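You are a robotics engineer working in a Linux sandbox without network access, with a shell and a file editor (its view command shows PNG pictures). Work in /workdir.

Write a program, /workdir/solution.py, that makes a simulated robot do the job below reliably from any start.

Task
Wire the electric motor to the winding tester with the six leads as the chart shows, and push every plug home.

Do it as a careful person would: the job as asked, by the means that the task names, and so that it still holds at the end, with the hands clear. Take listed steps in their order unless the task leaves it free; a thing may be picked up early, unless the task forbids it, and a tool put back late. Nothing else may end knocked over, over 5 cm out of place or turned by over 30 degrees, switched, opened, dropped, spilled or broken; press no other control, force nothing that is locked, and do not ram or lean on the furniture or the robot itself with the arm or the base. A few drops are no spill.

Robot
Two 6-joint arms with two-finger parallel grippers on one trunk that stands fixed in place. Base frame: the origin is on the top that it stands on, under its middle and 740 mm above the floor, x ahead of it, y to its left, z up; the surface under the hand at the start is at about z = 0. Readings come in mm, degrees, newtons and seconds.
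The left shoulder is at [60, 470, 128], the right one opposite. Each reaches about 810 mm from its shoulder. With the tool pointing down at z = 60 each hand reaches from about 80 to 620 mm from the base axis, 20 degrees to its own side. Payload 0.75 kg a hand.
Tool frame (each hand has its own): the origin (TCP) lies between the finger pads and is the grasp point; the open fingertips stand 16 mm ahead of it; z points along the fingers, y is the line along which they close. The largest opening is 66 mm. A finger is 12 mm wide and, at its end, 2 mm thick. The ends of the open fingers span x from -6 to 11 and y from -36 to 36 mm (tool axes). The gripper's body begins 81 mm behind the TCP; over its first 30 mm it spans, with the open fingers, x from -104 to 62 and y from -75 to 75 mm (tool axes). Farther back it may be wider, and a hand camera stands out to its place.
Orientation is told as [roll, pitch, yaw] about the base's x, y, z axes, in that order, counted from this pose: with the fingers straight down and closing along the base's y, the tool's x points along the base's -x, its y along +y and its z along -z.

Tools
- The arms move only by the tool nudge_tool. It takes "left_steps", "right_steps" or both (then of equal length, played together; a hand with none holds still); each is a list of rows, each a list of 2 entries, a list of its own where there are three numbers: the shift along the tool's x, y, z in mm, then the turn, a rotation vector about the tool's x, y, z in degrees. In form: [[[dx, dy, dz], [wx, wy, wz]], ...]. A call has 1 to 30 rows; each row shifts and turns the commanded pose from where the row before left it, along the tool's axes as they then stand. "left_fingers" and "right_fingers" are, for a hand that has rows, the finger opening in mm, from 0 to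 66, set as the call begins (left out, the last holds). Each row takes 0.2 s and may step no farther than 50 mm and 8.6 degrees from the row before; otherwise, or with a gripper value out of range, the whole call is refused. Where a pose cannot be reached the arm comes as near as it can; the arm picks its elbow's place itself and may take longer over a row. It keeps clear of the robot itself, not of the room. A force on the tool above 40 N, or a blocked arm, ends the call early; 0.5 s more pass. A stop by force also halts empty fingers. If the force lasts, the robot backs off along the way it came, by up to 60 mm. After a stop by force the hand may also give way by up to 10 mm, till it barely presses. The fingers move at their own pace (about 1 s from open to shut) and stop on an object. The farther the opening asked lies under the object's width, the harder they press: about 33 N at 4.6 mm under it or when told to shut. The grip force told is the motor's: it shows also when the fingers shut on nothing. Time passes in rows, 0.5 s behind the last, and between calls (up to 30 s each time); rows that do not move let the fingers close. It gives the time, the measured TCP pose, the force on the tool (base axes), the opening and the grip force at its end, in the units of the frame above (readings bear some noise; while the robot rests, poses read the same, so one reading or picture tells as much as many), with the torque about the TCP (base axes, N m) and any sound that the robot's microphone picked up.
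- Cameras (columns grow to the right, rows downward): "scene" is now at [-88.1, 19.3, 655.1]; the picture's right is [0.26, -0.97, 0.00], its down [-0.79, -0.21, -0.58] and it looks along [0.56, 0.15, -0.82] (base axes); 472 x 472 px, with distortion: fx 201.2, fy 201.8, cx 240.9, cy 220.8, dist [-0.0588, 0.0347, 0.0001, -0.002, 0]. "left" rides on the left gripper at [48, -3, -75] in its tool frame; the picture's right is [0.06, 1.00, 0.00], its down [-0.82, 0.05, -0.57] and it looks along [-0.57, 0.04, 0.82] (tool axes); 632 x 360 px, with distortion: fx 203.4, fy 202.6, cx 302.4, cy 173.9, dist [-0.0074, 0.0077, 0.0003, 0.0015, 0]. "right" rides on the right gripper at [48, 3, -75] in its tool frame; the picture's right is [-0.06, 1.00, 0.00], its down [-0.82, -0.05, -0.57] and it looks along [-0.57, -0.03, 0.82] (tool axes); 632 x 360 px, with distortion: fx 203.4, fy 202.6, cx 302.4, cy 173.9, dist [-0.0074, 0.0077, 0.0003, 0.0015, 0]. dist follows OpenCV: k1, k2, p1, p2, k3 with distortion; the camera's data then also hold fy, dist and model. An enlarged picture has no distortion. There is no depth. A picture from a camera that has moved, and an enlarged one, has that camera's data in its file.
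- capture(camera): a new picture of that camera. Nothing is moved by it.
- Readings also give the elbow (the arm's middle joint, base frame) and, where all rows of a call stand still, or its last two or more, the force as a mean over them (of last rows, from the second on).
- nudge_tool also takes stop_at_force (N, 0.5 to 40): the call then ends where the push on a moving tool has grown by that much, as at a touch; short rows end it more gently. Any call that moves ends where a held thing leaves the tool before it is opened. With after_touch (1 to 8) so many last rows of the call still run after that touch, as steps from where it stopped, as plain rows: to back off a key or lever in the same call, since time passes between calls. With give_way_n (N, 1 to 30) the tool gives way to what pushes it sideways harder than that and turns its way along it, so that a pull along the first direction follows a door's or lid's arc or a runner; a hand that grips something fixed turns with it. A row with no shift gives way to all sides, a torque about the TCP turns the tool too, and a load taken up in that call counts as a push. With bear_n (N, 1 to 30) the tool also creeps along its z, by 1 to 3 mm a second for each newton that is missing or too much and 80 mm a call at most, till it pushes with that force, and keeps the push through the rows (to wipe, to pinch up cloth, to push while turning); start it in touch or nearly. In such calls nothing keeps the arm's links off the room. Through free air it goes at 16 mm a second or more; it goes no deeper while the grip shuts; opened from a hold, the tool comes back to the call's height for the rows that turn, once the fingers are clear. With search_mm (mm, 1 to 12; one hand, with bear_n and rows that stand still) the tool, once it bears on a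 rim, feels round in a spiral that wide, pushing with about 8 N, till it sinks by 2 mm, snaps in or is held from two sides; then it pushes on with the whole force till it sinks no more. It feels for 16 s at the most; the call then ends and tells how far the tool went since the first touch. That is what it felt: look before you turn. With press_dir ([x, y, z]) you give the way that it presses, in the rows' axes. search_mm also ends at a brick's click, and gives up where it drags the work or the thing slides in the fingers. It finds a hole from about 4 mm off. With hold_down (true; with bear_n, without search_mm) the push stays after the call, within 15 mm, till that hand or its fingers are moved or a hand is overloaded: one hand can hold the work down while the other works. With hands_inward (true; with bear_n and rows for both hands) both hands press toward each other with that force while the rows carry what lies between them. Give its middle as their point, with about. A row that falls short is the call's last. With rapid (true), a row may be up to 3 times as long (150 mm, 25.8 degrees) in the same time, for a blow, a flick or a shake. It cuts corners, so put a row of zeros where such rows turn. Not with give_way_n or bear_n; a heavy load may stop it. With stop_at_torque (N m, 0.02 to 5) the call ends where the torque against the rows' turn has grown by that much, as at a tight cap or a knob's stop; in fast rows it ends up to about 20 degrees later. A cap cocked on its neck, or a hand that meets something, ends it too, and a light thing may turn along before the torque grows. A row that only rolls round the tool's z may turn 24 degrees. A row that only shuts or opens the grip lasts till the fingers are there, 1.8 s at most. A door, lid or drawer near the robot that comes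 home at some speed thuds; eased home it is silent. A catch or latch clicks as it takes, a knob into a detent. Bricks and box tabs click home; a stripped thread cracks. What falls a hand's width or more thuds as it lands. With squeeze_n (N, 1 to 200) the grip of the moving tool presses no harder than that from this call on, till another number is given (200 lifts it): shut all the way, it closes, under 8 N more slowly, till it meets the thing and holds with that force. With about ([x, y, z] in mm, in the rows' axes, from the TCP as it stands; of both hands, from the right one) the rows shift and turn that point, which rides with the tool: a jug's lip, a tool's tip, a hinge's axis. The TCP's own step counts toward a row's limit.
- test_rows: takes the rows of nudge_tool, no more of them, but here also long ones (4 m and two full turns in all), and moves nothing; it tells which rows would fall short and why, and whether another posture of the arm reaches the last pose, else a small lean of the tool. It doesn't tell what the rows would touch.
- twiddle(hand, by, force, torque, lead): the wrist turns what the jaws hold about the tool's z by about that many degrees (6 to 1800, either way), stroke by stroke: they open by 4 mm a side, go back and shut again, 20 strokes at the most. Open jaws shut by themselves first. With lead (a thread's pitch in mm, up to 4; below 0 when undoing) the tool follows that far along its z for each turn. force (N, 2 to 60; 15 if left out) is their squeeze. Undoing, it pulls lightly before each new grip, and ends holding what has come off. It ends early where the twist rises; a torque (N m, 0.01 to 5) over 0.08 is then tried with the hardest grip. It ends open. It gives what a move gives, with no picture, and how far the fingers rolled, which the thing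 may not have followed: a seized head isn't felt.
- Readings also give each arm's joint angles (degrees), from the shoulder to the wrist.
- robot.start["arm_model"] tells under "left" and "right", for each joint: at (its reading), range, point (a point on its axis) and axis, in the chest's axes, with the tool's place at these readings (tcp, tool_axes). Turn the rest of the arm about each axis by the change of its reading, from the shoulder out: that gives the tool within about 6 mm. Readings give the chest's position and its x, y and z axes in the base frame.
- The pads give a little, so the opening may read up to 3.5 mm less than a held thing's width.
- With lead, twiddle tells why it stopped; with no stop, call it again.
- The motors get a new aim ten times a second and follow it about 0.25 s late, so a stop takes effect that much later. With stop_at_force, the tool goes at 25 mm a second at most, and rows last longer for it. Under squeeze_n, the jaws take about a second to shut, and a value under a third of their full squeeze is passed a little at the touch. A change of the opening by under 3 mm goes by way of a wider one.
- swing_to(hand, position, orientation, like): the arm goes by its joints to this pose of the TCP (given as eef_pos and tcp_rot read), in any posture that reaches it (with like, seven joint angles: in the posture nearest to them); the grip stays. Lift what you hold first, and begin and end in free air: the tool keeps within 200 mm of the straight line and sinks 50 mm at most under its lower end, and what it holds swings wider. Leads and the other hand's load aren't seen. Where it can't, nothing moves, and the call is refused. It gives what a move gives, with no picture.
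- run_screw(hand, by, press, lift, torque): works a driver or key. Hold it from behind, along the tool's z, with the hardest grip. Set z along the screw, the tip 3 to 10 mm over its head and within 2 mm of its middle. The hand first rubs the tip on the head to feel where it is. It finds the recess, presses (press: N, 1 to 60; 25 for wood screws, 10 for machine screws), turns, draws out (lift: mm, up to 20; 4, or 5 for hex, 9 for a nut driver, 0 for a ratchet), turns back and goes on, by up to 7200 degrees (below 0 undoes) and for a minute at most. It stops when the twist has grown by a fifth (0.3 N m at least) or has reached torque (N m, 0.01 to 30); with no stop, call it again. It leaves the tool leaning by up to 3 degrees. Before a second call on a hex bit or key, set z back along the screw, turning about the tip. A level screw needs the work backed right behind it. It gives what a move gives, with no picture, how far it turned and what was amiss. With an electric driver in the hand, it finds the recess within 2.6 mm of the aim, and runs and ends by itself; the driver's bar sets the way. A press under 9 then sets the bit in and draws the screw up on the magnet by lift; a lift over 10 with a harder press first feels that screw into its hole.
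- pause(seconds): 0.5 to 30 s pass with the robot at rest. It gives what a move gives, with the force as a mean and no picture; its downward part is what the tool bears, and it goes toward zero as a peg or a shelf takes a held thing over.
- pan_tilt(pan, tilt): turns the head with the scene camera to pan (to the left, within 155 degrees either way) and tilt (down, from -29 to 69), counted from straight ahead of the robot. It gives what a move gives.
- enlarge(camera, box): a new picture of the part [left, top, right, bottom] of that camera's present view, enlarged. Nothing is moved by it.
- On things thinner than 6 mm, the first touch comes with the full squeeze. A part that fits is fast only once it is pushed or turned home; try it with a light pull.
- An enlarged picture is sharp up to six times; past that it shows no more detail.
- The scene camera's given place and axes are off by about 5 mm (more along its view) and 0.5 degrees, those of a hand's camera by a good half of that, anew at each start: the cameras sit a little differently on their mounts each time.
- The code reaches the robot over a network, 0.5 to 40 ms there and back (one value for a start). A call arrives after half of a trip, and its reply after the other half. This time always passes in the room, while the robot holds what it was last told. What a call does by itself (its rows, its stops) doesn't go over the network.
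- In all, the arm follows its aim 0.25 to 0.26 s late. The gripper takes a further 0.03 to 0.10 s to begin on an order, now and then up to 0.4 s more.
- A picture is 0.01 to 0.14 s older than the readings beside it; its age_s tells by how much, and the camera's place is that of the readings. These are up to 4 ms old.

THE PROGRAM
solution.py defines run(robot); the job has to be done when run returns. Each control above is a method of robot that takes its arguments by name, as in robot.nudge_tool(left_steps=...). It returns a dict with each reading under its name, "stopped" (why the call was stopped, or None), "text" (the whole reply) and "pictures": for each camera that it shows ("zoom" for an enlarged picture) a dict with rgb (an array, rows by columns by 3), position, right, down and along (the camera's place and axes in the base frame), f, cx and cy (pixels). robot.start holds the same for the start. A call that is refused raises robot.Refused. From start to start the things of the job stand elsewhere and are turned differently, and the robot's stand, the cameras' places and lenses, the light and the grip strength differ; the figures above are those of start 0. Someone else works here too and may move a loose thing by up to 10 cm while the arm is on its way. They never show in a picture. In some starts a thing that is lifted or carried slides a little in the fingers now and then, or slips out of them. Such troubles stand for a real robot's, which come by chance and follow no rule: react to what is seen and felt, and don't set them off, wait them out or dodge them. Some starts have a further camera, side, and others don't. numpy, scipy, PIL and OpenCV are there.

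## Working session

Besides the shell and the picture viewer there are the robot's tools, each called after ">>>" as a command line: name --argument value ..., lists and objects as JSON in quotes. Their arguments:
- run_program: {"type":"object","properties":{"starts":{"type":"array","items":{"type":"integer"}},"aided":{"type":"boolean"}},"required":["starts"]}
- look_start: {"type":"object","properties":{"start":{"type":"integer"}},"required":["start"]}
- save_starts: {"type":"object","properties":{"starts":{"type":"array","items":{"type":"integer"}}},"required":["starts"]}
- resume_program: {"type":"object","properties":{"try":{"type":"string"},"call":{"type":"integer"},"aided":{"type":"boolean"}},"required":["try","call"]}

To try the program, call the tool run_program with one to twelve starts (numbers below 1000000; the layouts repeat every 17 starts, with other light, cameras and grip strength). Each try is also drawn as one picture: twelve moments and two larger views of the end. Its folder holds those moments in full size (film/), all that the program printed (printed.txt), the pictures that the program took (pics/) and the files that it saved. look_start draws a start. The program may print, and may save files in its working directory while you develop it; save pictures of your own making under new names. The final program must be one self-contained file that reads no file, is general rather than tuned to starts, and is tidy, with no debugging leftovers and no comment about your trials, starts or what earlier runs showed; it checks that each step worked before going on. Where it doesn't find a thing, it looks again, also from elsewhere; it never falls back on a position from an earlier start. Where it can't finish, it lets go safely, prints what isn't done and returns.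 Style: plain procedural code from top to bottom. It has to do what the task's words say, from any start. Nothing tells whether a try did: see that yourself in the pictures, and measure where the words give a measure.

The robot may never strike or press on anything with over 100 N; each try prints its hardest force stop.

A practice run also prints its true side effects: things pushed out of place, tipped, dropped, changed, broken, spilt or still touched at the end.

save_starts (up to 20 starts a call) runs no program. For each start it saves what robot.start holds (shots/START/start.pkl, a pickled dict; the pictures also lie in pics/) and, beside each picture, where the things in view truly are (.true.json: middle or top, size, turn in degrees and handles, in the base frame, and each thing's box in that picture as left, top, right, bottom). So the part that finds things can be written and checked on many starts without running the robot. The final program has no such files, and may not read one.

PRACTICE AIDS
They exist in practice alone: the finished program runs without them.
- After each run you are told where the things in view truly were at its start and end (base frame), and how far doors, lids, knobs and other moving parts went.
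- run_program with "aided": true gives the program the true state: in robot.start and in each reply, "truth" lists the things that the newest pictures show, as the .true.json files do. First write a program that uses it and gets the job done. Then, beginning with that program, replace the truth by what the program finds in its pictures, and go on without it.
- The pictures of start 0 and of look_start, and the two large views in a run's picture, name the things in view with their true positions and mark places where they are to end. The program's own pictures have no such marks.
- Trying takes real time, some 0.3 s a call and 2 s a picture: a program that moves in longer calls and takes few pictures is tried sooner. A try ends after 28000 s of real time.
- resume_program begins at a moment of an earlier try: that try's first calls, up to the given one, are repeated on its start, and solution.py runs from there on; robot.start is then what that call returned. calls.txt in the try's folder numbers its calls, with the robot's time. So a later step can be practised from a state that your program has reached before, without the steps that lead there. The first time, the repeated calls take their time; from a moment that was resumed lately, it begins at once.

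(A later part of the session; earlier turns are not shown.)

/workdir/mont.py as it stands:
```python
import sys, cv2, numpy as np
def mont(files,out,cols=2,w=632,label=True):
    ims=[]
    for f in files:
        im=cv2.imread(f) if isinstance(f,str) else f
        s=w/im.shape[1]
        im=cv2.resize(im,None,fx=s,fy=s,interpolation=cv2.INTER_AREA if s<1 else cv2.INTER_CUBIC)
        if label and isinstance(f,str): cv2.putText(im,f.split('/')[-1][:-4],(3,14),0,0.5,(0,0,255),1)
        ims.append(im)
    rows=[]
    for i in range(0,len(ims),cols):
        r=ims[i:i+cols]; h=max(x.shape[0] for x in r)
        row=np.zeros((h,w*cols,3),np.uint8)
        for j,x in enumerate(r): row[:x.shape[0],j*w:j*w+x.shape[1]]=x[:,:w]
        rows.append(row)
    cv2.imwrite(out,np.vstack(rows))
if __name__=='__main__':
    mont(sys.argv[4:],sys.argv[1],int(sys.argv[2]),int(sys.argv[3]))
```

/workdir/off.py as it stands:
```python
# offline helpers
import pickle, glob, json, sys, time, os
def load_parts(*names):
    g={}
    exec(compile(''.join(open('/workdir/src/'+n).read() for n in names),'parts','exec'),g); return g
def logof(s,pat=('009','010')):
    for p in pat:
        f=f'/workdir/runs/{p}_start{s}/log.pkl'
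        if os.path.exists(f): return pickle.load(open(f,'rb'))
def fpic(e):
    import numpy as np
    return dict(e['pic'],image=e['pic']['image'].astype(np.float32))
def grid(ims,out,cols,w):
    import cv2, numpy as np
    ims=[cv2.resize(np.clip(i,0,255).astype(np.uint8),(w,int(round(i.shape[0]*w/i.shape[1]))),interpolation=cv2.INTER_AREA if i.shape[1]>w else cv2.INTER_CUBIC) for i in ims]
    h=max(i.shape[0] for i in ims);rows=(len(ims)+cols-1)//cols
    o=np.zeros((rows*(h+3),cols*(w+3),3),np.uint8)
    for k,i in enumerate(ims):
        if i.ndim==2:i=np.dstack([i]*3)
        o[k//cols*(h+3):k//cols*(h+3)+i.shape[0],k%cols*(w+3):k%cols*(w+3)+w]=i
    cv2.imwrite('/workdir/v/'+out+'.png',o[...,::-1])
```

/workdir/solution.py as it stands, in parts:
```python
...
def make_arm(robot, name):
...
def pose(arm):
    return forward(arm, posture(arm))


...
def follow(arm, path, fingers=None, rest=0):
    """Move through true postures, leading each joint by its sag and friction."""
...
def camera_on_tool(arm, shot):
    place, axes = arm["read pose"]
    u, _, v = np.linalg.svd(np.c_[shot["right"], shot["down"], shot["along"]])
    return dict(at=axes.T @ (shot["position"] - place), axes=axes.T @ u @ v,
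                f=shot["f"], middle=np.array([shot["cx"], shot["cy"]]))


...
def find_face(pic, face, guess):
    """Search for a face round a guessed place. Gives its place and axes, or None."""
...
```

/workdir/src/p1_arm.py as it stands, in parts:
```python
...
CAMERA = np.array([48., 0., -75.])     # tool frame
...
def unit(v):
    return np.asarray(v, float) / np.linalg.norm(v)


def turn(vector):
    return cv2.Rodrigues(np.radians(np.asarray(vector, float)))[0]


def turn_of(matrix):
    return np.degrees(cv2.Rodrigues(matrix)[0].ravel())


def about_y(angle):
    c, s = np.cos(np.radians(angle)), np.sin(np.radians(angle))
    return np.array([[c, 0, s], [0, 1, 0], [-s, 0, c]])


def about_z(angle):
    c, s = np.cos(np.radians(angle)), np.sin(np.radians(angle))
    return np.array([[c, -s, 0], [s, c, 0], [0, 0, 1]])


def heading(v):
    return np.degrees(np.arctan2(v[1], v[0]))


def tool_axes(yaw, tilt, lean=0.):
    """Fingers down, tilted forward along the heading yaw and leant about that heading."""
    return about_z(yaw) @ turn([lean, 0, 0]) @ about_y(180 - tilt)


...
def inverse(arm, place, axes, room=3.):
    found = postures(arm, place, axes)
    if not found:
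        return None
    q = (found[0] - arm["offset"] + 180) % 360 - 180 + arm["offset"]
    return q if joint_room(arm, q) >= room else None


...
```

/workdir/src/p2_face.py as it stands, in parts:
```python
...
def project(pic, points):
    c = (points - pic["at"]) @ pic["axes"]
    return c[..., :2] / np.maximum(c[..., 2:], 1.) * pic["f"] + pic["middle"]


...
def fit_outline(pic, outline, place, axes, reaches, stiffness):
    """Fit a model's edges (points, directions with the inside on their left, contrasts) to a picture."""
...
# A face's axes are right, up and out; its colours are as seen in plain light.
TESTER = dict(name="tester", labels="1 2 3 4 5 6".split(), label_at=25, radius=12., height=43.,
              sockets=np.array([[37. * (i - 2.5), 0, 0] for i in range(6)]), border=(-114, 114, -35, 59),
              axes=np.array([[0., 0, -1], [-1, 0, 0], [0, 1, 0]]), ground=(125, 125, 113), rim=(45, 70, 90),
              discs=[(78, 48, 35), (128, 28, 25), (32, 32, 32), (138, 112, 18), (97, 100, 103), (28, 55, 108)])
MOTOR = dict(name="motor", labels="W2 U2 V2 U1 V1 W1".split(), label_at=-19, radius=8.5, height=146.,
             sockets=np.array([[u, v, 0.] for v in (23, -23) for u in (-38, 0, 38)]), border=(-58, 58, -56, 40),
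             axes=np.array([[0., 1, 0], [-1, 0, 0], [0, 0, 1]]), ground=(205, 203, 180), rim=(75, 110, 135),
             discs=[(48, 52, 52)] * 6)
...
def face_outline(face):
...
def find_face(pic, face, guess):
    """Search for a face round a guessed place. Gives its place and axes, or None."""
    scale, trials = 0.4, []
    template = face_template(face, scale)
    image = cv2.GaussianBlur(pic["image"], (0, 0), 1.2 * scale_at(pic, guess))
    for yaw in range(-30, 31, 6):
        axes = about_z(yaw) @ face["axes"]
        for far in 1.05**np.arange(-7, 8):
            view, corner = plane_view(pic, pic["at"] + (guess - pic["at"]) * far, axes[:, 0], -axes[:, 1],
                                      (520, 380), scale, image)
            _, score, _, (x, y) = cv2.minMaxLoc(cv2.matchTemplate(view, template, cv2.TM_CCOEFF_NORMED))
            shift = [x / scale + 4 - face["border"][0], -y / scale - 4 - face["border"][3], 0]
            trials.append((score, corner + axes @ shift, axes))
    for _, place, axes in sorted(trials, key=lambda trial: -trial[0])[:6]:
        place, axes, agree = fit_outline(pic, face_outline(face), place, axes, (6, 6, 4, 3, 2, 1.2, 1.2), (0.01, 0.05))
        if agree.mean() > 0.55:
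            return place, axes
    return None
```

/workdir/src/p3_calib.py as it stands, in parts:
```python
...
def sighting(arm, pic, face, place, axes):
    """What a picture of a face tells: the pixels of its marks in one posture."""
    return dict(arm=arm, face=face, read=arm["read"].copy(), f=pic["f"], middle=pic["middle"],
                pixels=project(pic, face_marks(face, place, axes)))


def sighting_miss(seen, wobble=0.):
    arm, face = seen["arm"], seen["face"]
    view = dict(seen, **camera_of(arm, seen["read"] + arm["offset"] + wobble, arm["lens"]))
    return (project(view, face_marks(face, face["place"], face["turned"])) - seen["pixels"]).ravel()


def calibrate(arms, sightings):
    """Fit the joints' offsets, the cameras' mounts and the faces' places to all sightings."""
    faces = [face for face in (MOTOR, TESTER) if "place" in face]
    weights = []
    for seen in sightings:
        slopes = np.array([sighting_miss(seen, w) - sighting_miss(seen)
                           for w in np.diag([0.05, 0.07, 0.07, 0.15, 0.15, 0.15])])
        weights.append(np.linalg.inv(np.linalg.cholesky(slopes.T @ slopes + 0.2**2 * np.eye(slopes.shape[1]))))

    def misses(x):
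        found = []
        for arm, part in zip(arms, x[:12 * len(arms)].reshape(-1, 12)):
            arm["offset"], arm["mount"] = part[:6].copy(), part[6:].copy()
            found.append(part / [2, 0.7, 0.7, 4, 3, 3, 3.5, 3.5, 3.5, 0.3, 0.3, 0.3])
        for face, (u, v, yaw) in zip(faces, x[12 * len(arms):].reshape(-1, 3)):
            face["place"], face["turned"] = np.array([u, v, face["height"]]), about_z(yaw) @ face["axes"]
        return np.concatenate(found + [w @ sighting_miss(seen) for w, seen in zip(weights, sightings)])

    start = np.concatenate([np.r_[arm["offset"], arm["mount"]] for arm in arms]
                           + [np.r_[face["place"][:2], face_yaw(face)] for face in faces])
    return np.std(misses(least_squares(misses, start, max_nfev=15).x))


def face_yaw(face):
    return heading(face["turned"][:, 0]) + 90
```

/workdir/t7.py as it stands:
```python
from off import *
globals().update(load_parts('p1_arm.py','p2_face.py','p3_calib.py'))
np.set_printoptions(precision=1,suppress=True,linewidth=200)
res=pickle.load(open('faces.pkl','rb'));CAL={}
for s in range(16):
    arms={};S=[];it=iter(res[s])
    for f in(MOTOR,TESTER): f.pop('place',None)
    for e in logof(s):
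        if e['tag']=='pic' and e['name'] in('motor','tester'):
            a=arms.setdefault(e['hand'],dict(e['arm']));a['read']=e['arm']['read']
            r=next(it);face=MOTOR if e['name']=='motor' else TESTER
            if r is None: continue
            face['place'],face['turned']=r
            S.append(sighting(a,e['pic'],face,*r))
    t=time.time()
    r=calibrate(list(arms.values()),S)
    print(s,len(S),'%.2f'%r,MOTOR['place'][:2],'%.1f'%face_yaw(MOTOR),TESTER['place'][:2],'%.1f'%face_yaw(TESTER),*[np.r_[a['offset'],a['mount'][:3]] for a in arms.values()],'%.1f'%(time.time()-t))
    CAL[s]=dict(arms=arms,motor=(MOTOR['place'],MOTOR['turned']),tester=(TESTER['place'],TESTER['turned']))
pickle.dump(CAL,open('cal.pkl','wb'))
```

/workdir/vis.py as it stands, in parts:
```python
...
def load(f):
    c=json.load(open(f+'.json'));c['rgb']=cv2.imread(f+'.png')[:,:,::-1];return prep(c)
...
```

View /workdir/v/a.png

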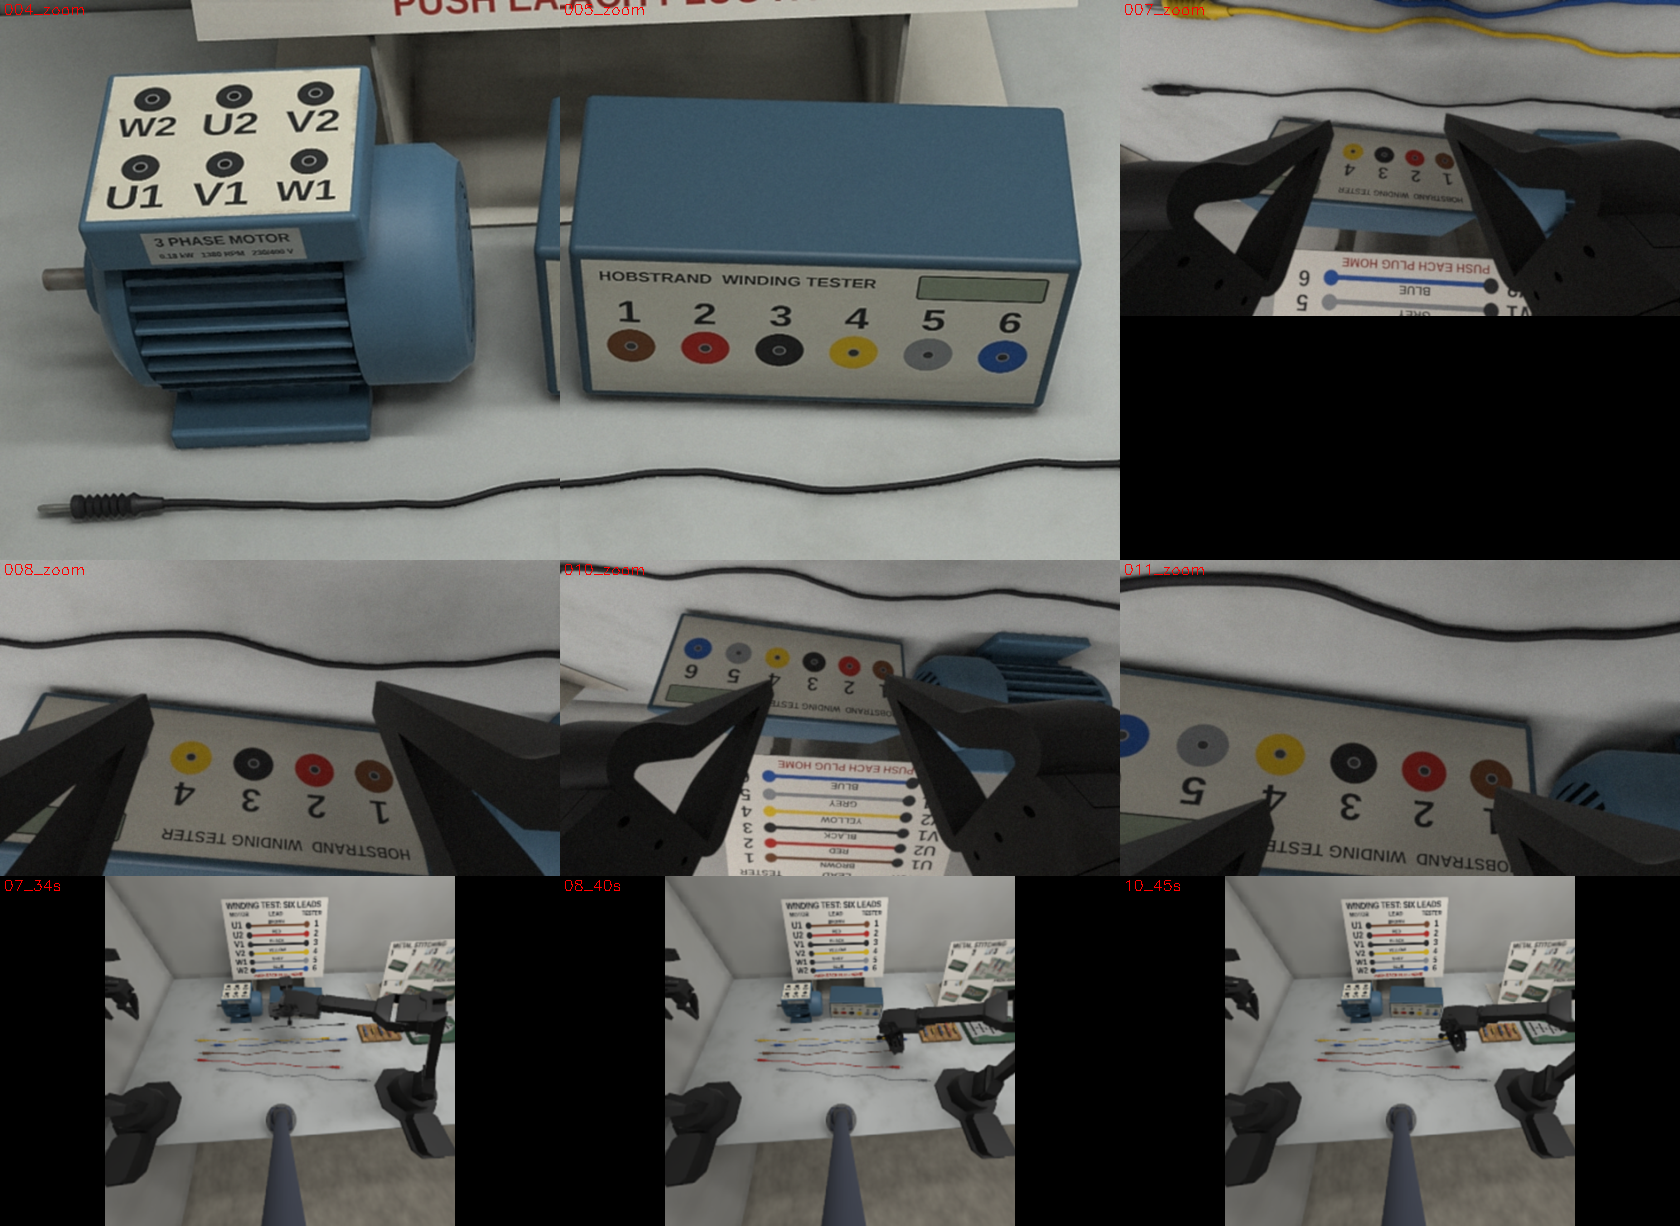

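```bash
cd /workdir && python - <<'EOF'
s=open('src/p3_calib.py').read()
a=s.index('def calibrate')
s=s[:a]+'''def calibrate(arms, sightings):
    """Fit the joints' offsets, the cameras' mounts and the faces' poses to all sightings."""
    weights = []
    for seen in sightings:
        slopes = np.array([sighting_miss(seen, w) - sighting_miss(seen)
                           for w in np.diag([0.05, 0.07, 0.07, 0.15, 0.15, 0.15])])
        weights.append(np.linalg.inv(np.linalg.cholesky(slopes.T @ slopes + 0.2**2 * np.eye(slopes.shape[1]))))

    def misses(x):
        found = []
        for arm, part in zip(arms, x[:24].reshape(2, 12)):
            arm["offset"], arm["mount"] = part[:6].copy(), part[6:].copy()
            found.append(part / [2, 0.7, 0.7, 4, 3, 3, 3.5, 3.5, 3.5, 0.3, 0.3, 0.3])
        for face, part in zip((MOTOR, TESTER), x[24:].reshape(2, 6)):
            face["place"], face["turned"] = part[:3].copy(), about_z(part[5]) @ turn([*part[3:5], 0]) @ face["axes"]
            found.append(np.r_[part[2] - face["height"] - 0.8 * np.hypot(*part[3:5]), part[3:5]] / face["unrest"])
        return np.concatenate(found + [w @ sighting_miss(seen) for w, seen in zip(weights, sightings)])

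    start = np.concatenate([np.r_[arm["offset"], arm["mount"]] for arm in arms]
                           + [np.r_[face["place"], 0.1, 0.1, face_yaw(face)] for face in (MOTOR, TESTER)])
    return np.std(misses(least_squares(misses, start, max_nfev=20).x))


def face_yaw(face):
    return heading(face["turned"][:, 0]) + 90


def view_posture(arm, target, distance, tilt, yaw):
    """A posture that shows the target in the part of the picture that the fingers leave free."""
    axes = tool_axes(yaw, tilt)
    return inverse(arm, target - distance * axes @ about_y(-9)[:, 2] - axes @ CAMERA, axes)
'''
open('src/p3_calib.py','w').write(s)
s=open('src/p2_face.py').read()
s=s.replace('radius=12., height=43.,','radius=12., height=43., unrest=(0.5, 0.3, 0.3),').replace('radius=8.5, height=146.,','radius=8.5, height=146., unrest=(0.7, 0.7, 2),')
s=s.replace('agree.mean() > 0.55','agree.mean() > 0.7')
open('src/p2_face.py','w').write(s)
s=open('t7.py').read()
s=s.replace("if r is None: continue","if r is None or fit_outline(fpic(e),face_outline(face),*r,(1.2,),(.01,.05))[2].mean()<.7: continue").replace("MOTOR['place'][:2],'%.1f'%face_yaw(MOTOR),TESTER['place'][:2],'%.1f'%face_yaw(TESTER)","*[np.r_[f['place'],turn_of(f['turned']@f['axes'].T)] for f in (MOTOR,TESTER)]")
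open('t7.py','w').write(s)
EOF
python t7.py
```

```text
0 3 0.22 [515.9 266.6 147.4   0.2   1.8  -2.9] [423.5  13.1  43.2   0.1   0.1  -3. ] [0. 0. 0. 0. 0. 0. 0. 0. 0.] [ 0.   0.4  0.1 -0.1  0.4  4.3  1.3 -1.3  0.5] 0.1
1 8 0.38 [508.  165.6 145.2  -0.    0.    0.2] [446.7 -89.   43.5  -0.1   0.1  -5.2] [-0.9  0.3 -0.2  2.5  0.3  1.3 -2.5  2.   2.3] [ 2.6  0.5 -0.1 -6.  -1.6 -0.6  2.2  3.5 -3.4] 0.6
2 4 0.41 [491.7 259.7 147.5   2.1  -0.4   0.7] [437.4  16.9  43.2  -0.1  -0.   -2.2] [ 2.2 -0.4  0.  -6.3  0.5 -0.2  0.9  2.2 -0.6] [-0.6 -0.2  0.4  0.2 -1.4 -3.2 -1.8 -1.7  0.7] 0.2
3 8 0.36 [514.6 140.2 145.8  -0.1  -0.2   0.7] [ 450.1 -108.6   43.5   -0.1   -0.2   -1.1] [-0.1  0.2 -0.5  0.4  1.4 -2.3 -6.2  0.2  6.5] [ 1.2  0.2 -0.3 -3.3  1.1 -4.4 -0.9 -1.7  6.7] 0.3
4 8 0.20 [477.5 157.2 146.1   0.1  -0.1   4.6] [425.5 -96.8  43.3   0.2  -0.1  -1.7] [ 0.4 -0.1 -0.1 -2.3 -0.4 -0.6  2.5  2.1  0.8] [-0.8 -0.5  0.5  0.6  1.3 -1.9 -1.5  2.3 -0.6] 0.2
5 8 0.25 [513.6 167.  147.    0.2   1.4  -8.1] [417.4 -76.3  43.3  -0.   -0.2  -2.9] [ 0.  -0.  -0.3  0.1  0.2 -3.7  4.6 -0.1 -4.5] [-0.5 -0.1 -0.1  1.   0.4 -0.4  5.5 -0.1 -1.7] 0.2
6 5 0.29 [450.6 169.9 145.9   0.1   0.2  -0.6] [376.5 -71.3  43.3   0.    0.2  -0.4] [-1.3  0.   0.1  2.4 -1.2  1.8  4.2 -1.7 -3.4] [-0.2  0.1  0.4  0.   0.1 -3.5 -1.6  0.8  3.8] 0.2
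7 8 0.23 [498.7 147.  145.7  -0.2  -0.1   2.1] [ 438.7 -106.6   43.5   -0.1   -0.1   -7.8] [-1.   0.1 -0.1  1.7  0.3  0.1  0.3  0.1  1.9] [-1.3 -0.4  0.   2.3  3.2 -2.3  0.8 -1.8  2.6] 0.3
8 8 0.26 [515.2 158.7 146.7  -0.1   1.4  -6.4] [ 450.4 -101.9   43.4   -0.1   -0.     2.3] [-0.1  0.1 -0.2 -0.9 -1.  -1.8  3.3  1.1 -2.7] [-0.3 -0.   0.1 -0.6  0.3  2.1 -5.3  0.8  6.2] 0.2
9 7 0.25 [494.  188.8 147.3   0.1   1.6   1.6] [431.  -50.3  43.2   0.1  -0.2   0.2] [ 0.4 -0.  -0.2 -2.5 -0.3  3.   0.2  3.3 -0.3] [-0.4 -0.2  0.3 -1.2  2.5  0.3  3.2  0.2 -4. ] 0.2
10 8 0.22 [516.1 172.4 147.1  -0.    1.9  -3.5] [452.7 -83.6  43.3  -0.1   0.    3.8] [-0.5  0.2 -0.3  1.8  0.5  2.7  1.4 -0.3 -1.2] [ 0.4  0.3 -0.3 -0.6 -0.2 -1.   0.6  1.2  3.6] 0.3
11 8 0.29 [486.9 164.3 146.2   0.3   0.2   0.2] [430.4 -97.3  43.3   0.3   0.1  -0. ] [ 2.  -0.1  0.1 -5.1  1.5  2.1 -0.2  0.5 -3.5] [ 0.7  0.   0.3 -2.1  0.7  1.4  0.2 -1.7  5.4] 0.3
12 8 0.35 [504.4 152.3 147.    0.3  -0.3   2.6] [453.9 -95.6  43.2   0.2  -0.3  -5.1] [ 1.3 -0.3 -0.5 -1.4  1.3 -3.3  0.5  0.6  2.5] [-0.8 -0.9  0.3  3.2 -0.9 -2.2  4.6 -1.   1.8] 0.2
13 7 0.19 [520.8 218.4 146.9   0.1   1.8  -0.1] [443.9 -26.8  43.3  -0.1   0.1  -9.5] [-0.6  0.2  0.   1.5 -1.3  0.5 -0.3 -0.6 -1.3] [-0.   0.3 -0.3 -0.5 -0.1  0.1 -0.2 -1.2 -2.5] 0.2
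14 8 0.27 [504.4 164.9 145.8  -0.3  -0.1  -2.7] [451.7 -92.3  43.5  -0.2   0.    2.9] [ 0.8 -0.  -0.1 -2.5  0.3 -1.8  2.4  2.1  0.2] [ 0.4 -0.2  0.1 -1.6  0.6 -0.2 -0.2  4.1  4.8] 0.3
15 5 0.30 [433.  202.9 147.4  -0.1   2.1   3.2] [388.6 -56.1  43.3   0.    0.1  -3.5] [ 0.7 -0.2  0.1 -2.9  0.7  0.4  1.4  0.4  2.3] [-0.2 -0.3  0.2  1.  -1.1  1.3 -1.3 -2.2  7.6] 0.3
```

```bash
cd /workdir && python mont.py v/a.png 3 632 runs/006_start1/pics/0{51,52,54,57,58,59}_zoom.png
```

```text
(no output)
```

View /workdir/v/a.png

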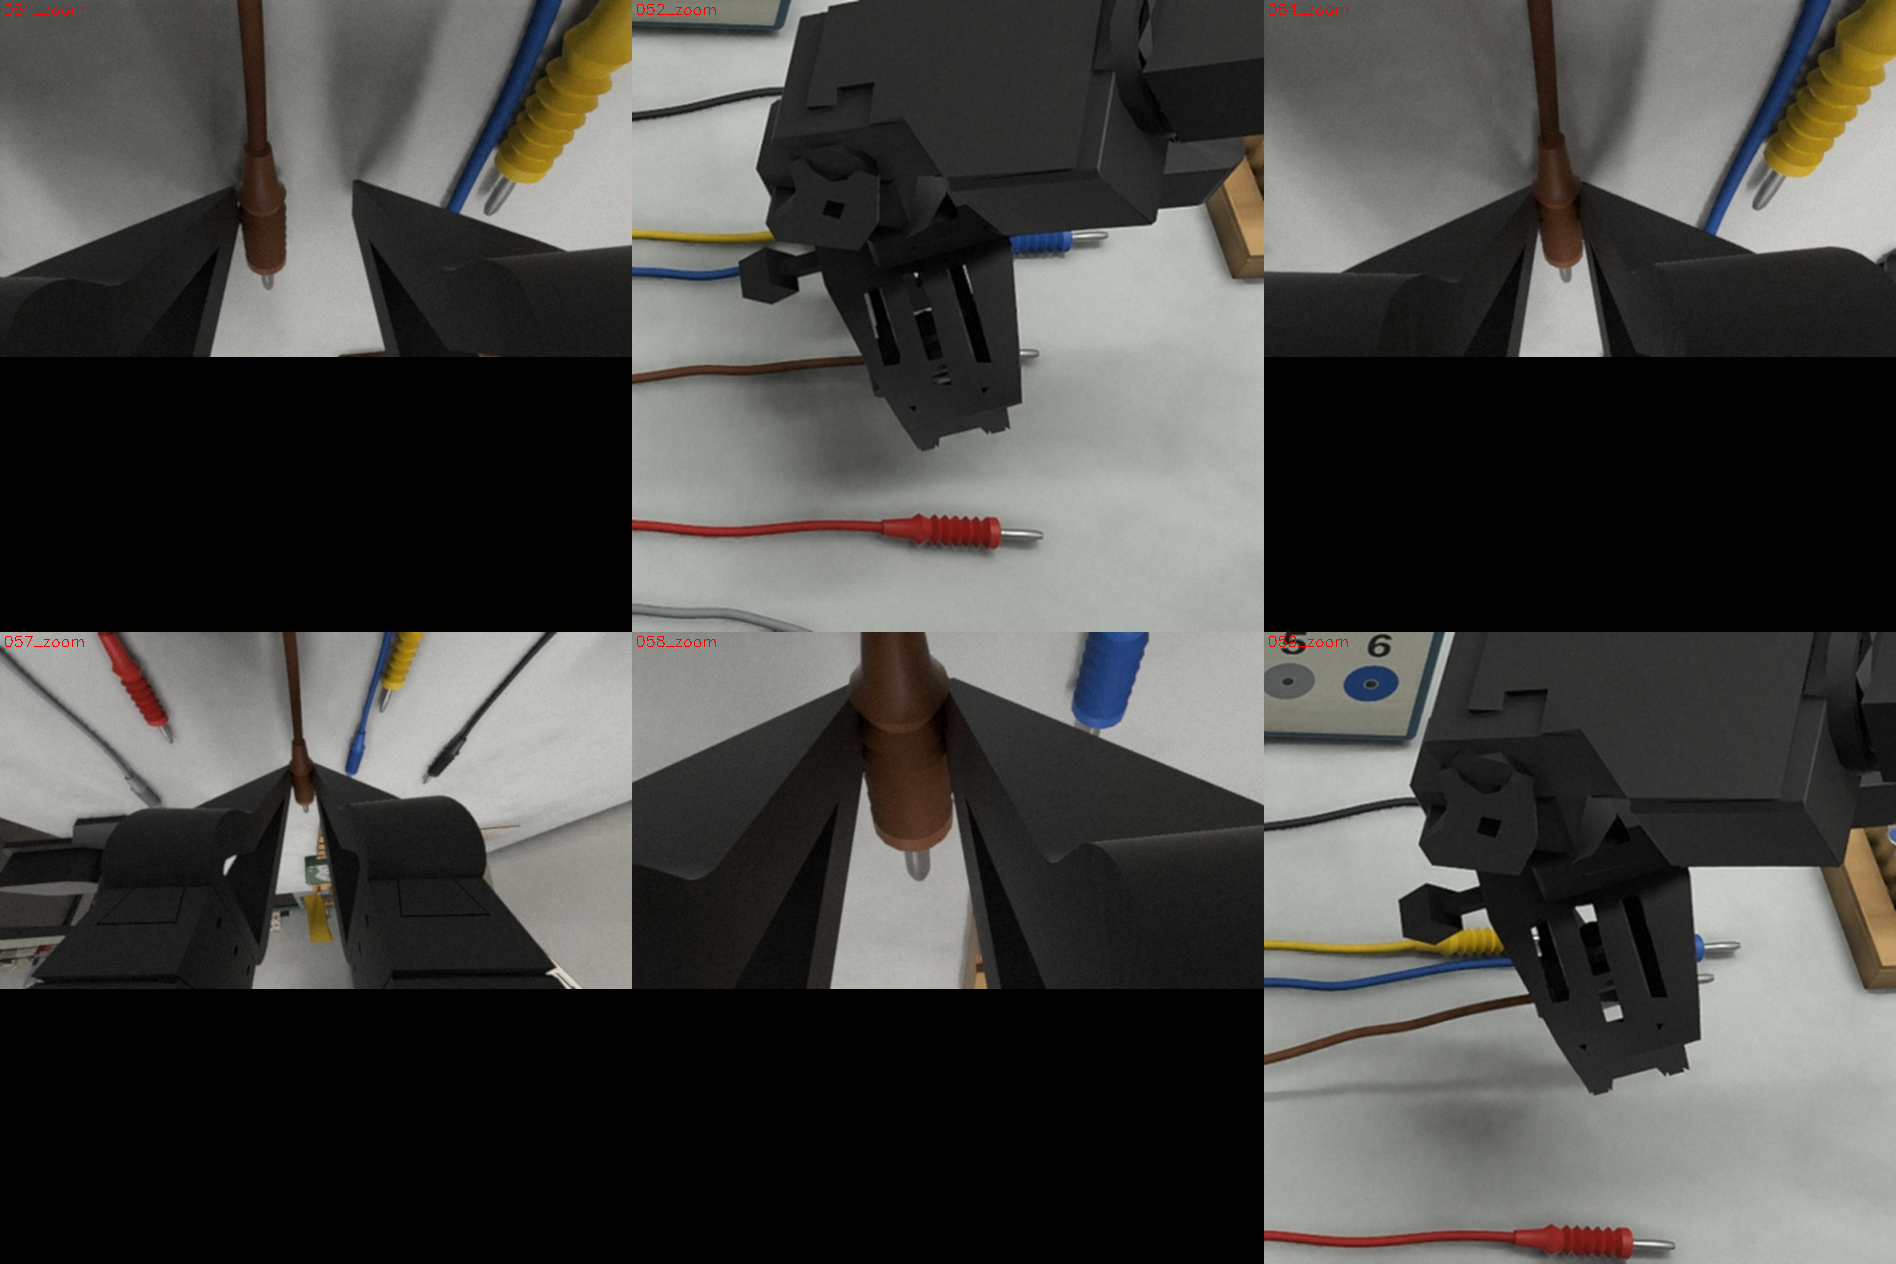

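```bash
cd /workdir && cat >> src/p3_calib.py <<'EOF'


def sight_face(arm, face, target, distance, tilt, yaw, half_width):
    q = view_posture(arm, target, distance, tilt, yaw)
    if q is None or not follow(arm, [q], rest=1):
        return []
    pic = picture(arm, target, half_width)
    found = find_face(pic, face, target)
    if found is None:
        return []
    face["place"], face["turned"] = found
    return [sighting(arm, pic, face, *found)]


def park(arm):
    return follow(arm, [inverse(arm, np.array([250., 440 * arm["side"], 320]), tool_axes(-20 * arm["side"], 0))])


def survey(left, right):
    """Find the motor and the tester, and calibrate both arms on them."""
    sightings = []
    park(right)
    for arm, own, other, middle, far, views in (
            (left, MOTOR, TESTER, (470, 180), (400, 25, -45), [(230, 45, 5), (240, 25, -85), (240, 20, -25), (380, 35, -35)]),
            (right, TESTER, MOTOR, (410, -50), (450, 35, 40), [(280, 50, 35), (300, 45, -10), (330, 30, 15), (330, 45, 55)])):
        for shift in ((0, 0), (-90, 0), (0, 110), (0, -110), (70, 0), (-90, 110), (-90, -110)):
            sightings += sight_face(arm, own, np.r_[np.add(middle, shift), own["height"]], *far, 300)
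            if "place" in own:
                break
        else:
            return False
        guess = other.get("place", own["place"] + [-65, -245, 0])
        for face, view in zip((own, own, own, other), views):
            target = np.r_[(own["place"] if face is own else guess)[:2], face["height"]]
            sightings += sight_face(arm, face, target, *view, 150 if face is MOTOR else 200)
        park(arm)
    print("calibration", len(sightings), calibrate([left, right], sightings))
    return True


def make_arms(robot):
    arms = make_arm(robot, "left"), make_arm(robot, "right")
    for arm in arms:
        shot = robot.start["pictures"][arm["name"]]
        arm["lens"], arm["frame"] = camera_on_tool(arm, shot), np.array(shot["rgb"].shape[1::-1], float)
    return arms
EOF
cat > dev0.py <<'EOF'

import pickle, time, base64, zlib
np.set_printoptions(precision=2,suppress=True,linewidth=200)
LOG=[];CALLS=[0];LAST={}
class Counted:
    def __init__(s,r): s.r=r;s.start=r.start
    def __getattr__(s,n):
        def f(*a,**k):
            CALLS[0]+=1;out=getattr(s.r,n)(*a,**k);LAST['reply']=out
            if 'truth' in out: LAST['truth']=out['truth']
            return out
        return f
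def bare(arm): return {k:(v.copy() if hasattr(v,'copy') else v) for k,v in arm.items() if k not in('robot','other')}
_send=send
def send(arm,aims,*a,**k):
    q0=arm['read'].copy();ok=_send(arm,aims,*a,**k)
    LOG.append(dict(tag='send',call=CALLS[0],hand=arm['name'],q0=q0,aims=aims,read=arm['read'].copy(),force=arm['force'],ok=ok,width=arm['width'],opts=(a,k),text=LAST['reply'].get('text')));return ok
_picture=picture
def picture(arm,*a,**k):
    pic=_picture(arm,*a,**k)
    LOG.append(dict(tag='pic',call=CALLS[0],name=LAST.pop('name',''),hand=arm['name'],pic=dict(pic,image=pic['image'].astype(np.uint8)),arm=bare(arm),args=a,faces=[(f.get('place'),f.get('turned')) for f in(MOTOR,TESTER)]));return pic
def named(n): LAST['name']=n
def save(): pickle.dump(LOG,open('log.pkl','wb'))
def snap(name,arms,**more):
    pickle.dump(dict(calls=CALLS[0],arms=[bare(a) for a in arms],motor=MOTOR,tester=TESTER,more=more),open('snap_%s.pkl'%name,'wb'));print('snap',name,'at call',CALLS[0])
def restore(robot):
    d=pickle.loads(zlib.decompress(base64.b64decode(STATE)));CALLS[0]=d['calls'];MOTOR.update(d['motor']);TESTER.update(d['tester'])
    for a in d['arms']: a['robot']=robot
    d['arms'][0]['other'],d['arms'][1]['other']=d['arms'][::-1]
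    return d['arms'],d['more']
def run(robot):
    try: experiment(Counted(robot))
    finally: save()
EOF
cat > mk.py <<'EOF'
import sys,glob,base64,zlib,pickle
src=''.join(open(f).read() for f in sorted(glob.glob('/workdir/src/p*.py')))
if len(sys.argv)>1:
    src+=open('/workdir/dev0.py').read()+open(sys.argv[1]).read()
if len(sys.argv)>2:
    b=open(sys.argv[2],'rb').read();src+='\nSTATE=%r\n'%base64.b64encode(zlib.compress(b)).decode();print('resume at call',pickle.loads(b)['calls'])
compile(src,'solution.py','exec');open('/workdir/solution.py','w').write(src)
EOF
cat > e7.py <<'EOF'
def experiment(robot):
    L,R=make_arms(robot)
    print(survey(L,R));snap('survey',(L,R))
    for a in(L,R): print(a['offset'],a['mount'])
    for f in(MOTOR,TESTER): print(f['place'],turn_of(f['turned']@f['axes'].T))
    tg=np.array([300,170,250.])
    follow(R,[view_posture(R,tg,380,80,90)],fingers=66)
    for yaw,tilt,w in((0,0,66),(-90,0,12),(-45,0,12),(-90,90,12)):
        A=tool_axes(yaw,tilt);follow(L,[inverse(L,tg+100*A[:,2],A)],fingers=w,rest=4)
        named('gripper');picture(R,tg,260);LOG[-1]['pose']=pose(L)
EOF
python mk.py e7.py
```

```text
(no output)
```

>>> run_program --starts '[1]'

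```text
start 1: the program ran to its end; ended at 60 s after 32 calls; force stops 0; side effects: none; picture: runs/011_start1/film.png
truly, at the start (base frame, mm): grey lead middle [163.0, -51.0, 2.0]; grey plug middle [202.0, 228.0, 6.0], turned 171.0 degrees; grey plug middle [123.0, -329.0, 6.0], turned 171.0 degrees; red lead middle [217.0, 44.0, 2.0]; red plug middle [250.0, 323.0, 6.0], turned 172.0 degrees; red plug middle [185.0, -235.0, 6.0], turned 172.0 degrees; brown lead middle [270.0, 28.0, 2.0]; brown plug middle [282.0, 308.0, 6.0], turned 177.0 degrees; brown plug middle [261.0, -253.0, 6.0], turned 177.0 degrees; blue lead middle [315.0, -16.0, 2.0]; blue plug middle [319.0, 265.0, 6.0], turned 178.0 degrees; blue plug middle [316.0, -298.0, 6.0], turned 179.0 degrees; black lead middle [401.0, -29.0, 2.0]; black plug middle [402.0, 252.0, 6.0], turned 179.0 degrees; black plug middle [400.0, -310.0, 6.0], turned 179.0 degrees; yellow lead middle [337.0, 61.0, 2.0]
truly, at the end (base frame, mm): grey lead middle [163.0, -51.0, 2.0]; grey plug middle [202.0, 228.0, 6.0], turned 171.0 degrees; grey plug middle [123.0, -329.0, 6.0], turned 171.0 degrees; red lead middle [217.0, 44.0, 2.0]; red plug middle [250.0, 323.0, 6.0], turned 172.0 degrees; red plug middle [185.0, -235.0, 6.0], turned 172.0 degrees; brown lead middle [270.0, 28.0, 2.0]; brown plug middle [282.0, 308.0, 6.0], turned 177.0 degrees; brown plug middle [261.0, -253.0, 6.0], turned 177.0 degrees; blue lead middle [315.0, -16.0, 2.0]; blue plug middle [319.0, 265.0, 6.0], turned 178.0 degrees; blue plug middle [316.0, -298.0, 6.0], turned 179.0 degrees; black lead middle [401.0, -29.0, 2.0]; black plug middle [402.0, 252.0, 6.0], turned 179.0 degrees; black plug middle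 [400.0, -310.0, 6.0], turned 179.0 degrees; yellow lead middle [337.0, 61.0, 2.0]
calibration 10 0.36423786736257685
True
snap survey at call 23
[-0.8   0.32 -0.27  2.43  0.27  1.5 ] [-2.69  2.64  2.72 -0.26 -0.01  0.  ]
[ 2.49  0.62 -0.18 -5.95 -1.55 -0.72] [ 1.45  3.36 -2.77  0.33  0.03 -0.03]
[509.32 166.42 145.04] [-0.08  0.04  0.12]
[448.32 -88.72  43.5 ] [-0.11  0.1  -5.19]
```

```bash
cd /workdir && cat >> off.py <<'EOF'
def ALL(): return load_parts(*sorted(os.path.basename(f) for f in glob.glob('/workdir/src/p*.py')))
def rlog(d): return pickle.load(open(f'/workdir/runs/{d}/log.pkl','rb'))
def dots(im,px,col=(0,255,0),r=1.2):
    import cv2
    for u,v in px:
        if abs(u)<5000 and abs(v)<5000: cv2.circle(im,(int(u*8),int(v*8)),int(8*r),col,-1,cv2.LINE_AA,3)
EOF
cat > t9.py <<'EOF'
from off import *
globals().update(ALL())
ims=[]
for e in rlog('011_start1'):
    if e['tag']=='pic' and e['name']=='gripper':
        pic=e['pic'];p,A=e['pose'];im=np.clip((pic['image']/255.)**0.55*300,0,255).astype(np.uint8)
        im=cv2.resize(im,None,fx=1.5,fy=1.5,interpolation=cv2.INTER_CUBIC)
        sight=A.T@unit(p-pic['at']);k=np.argmax(np.abs(sight));u,v=[i for i in range(3) if i!=k]
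        rng={0:range(-120,121,20),1:range(-100,101,20),2:range(-220,21,20)}
        for a in rng[u]:
            for b in rng[v]:
                X=np.array([0,0,-90. if k==2 else 0]);X[u]=a;X[v]=b
                dots(im,[project(pic,p+A@X)*1.5+.25],(255,0,0) if a==0 or b==0 else (0,0,255) if a%100==0 or b%100==0 else (0,255,0),1.5)
        ims.append(im)
grid(ims,'a',2,948)
EOF
python t9.py
```

```text
(no output)
```

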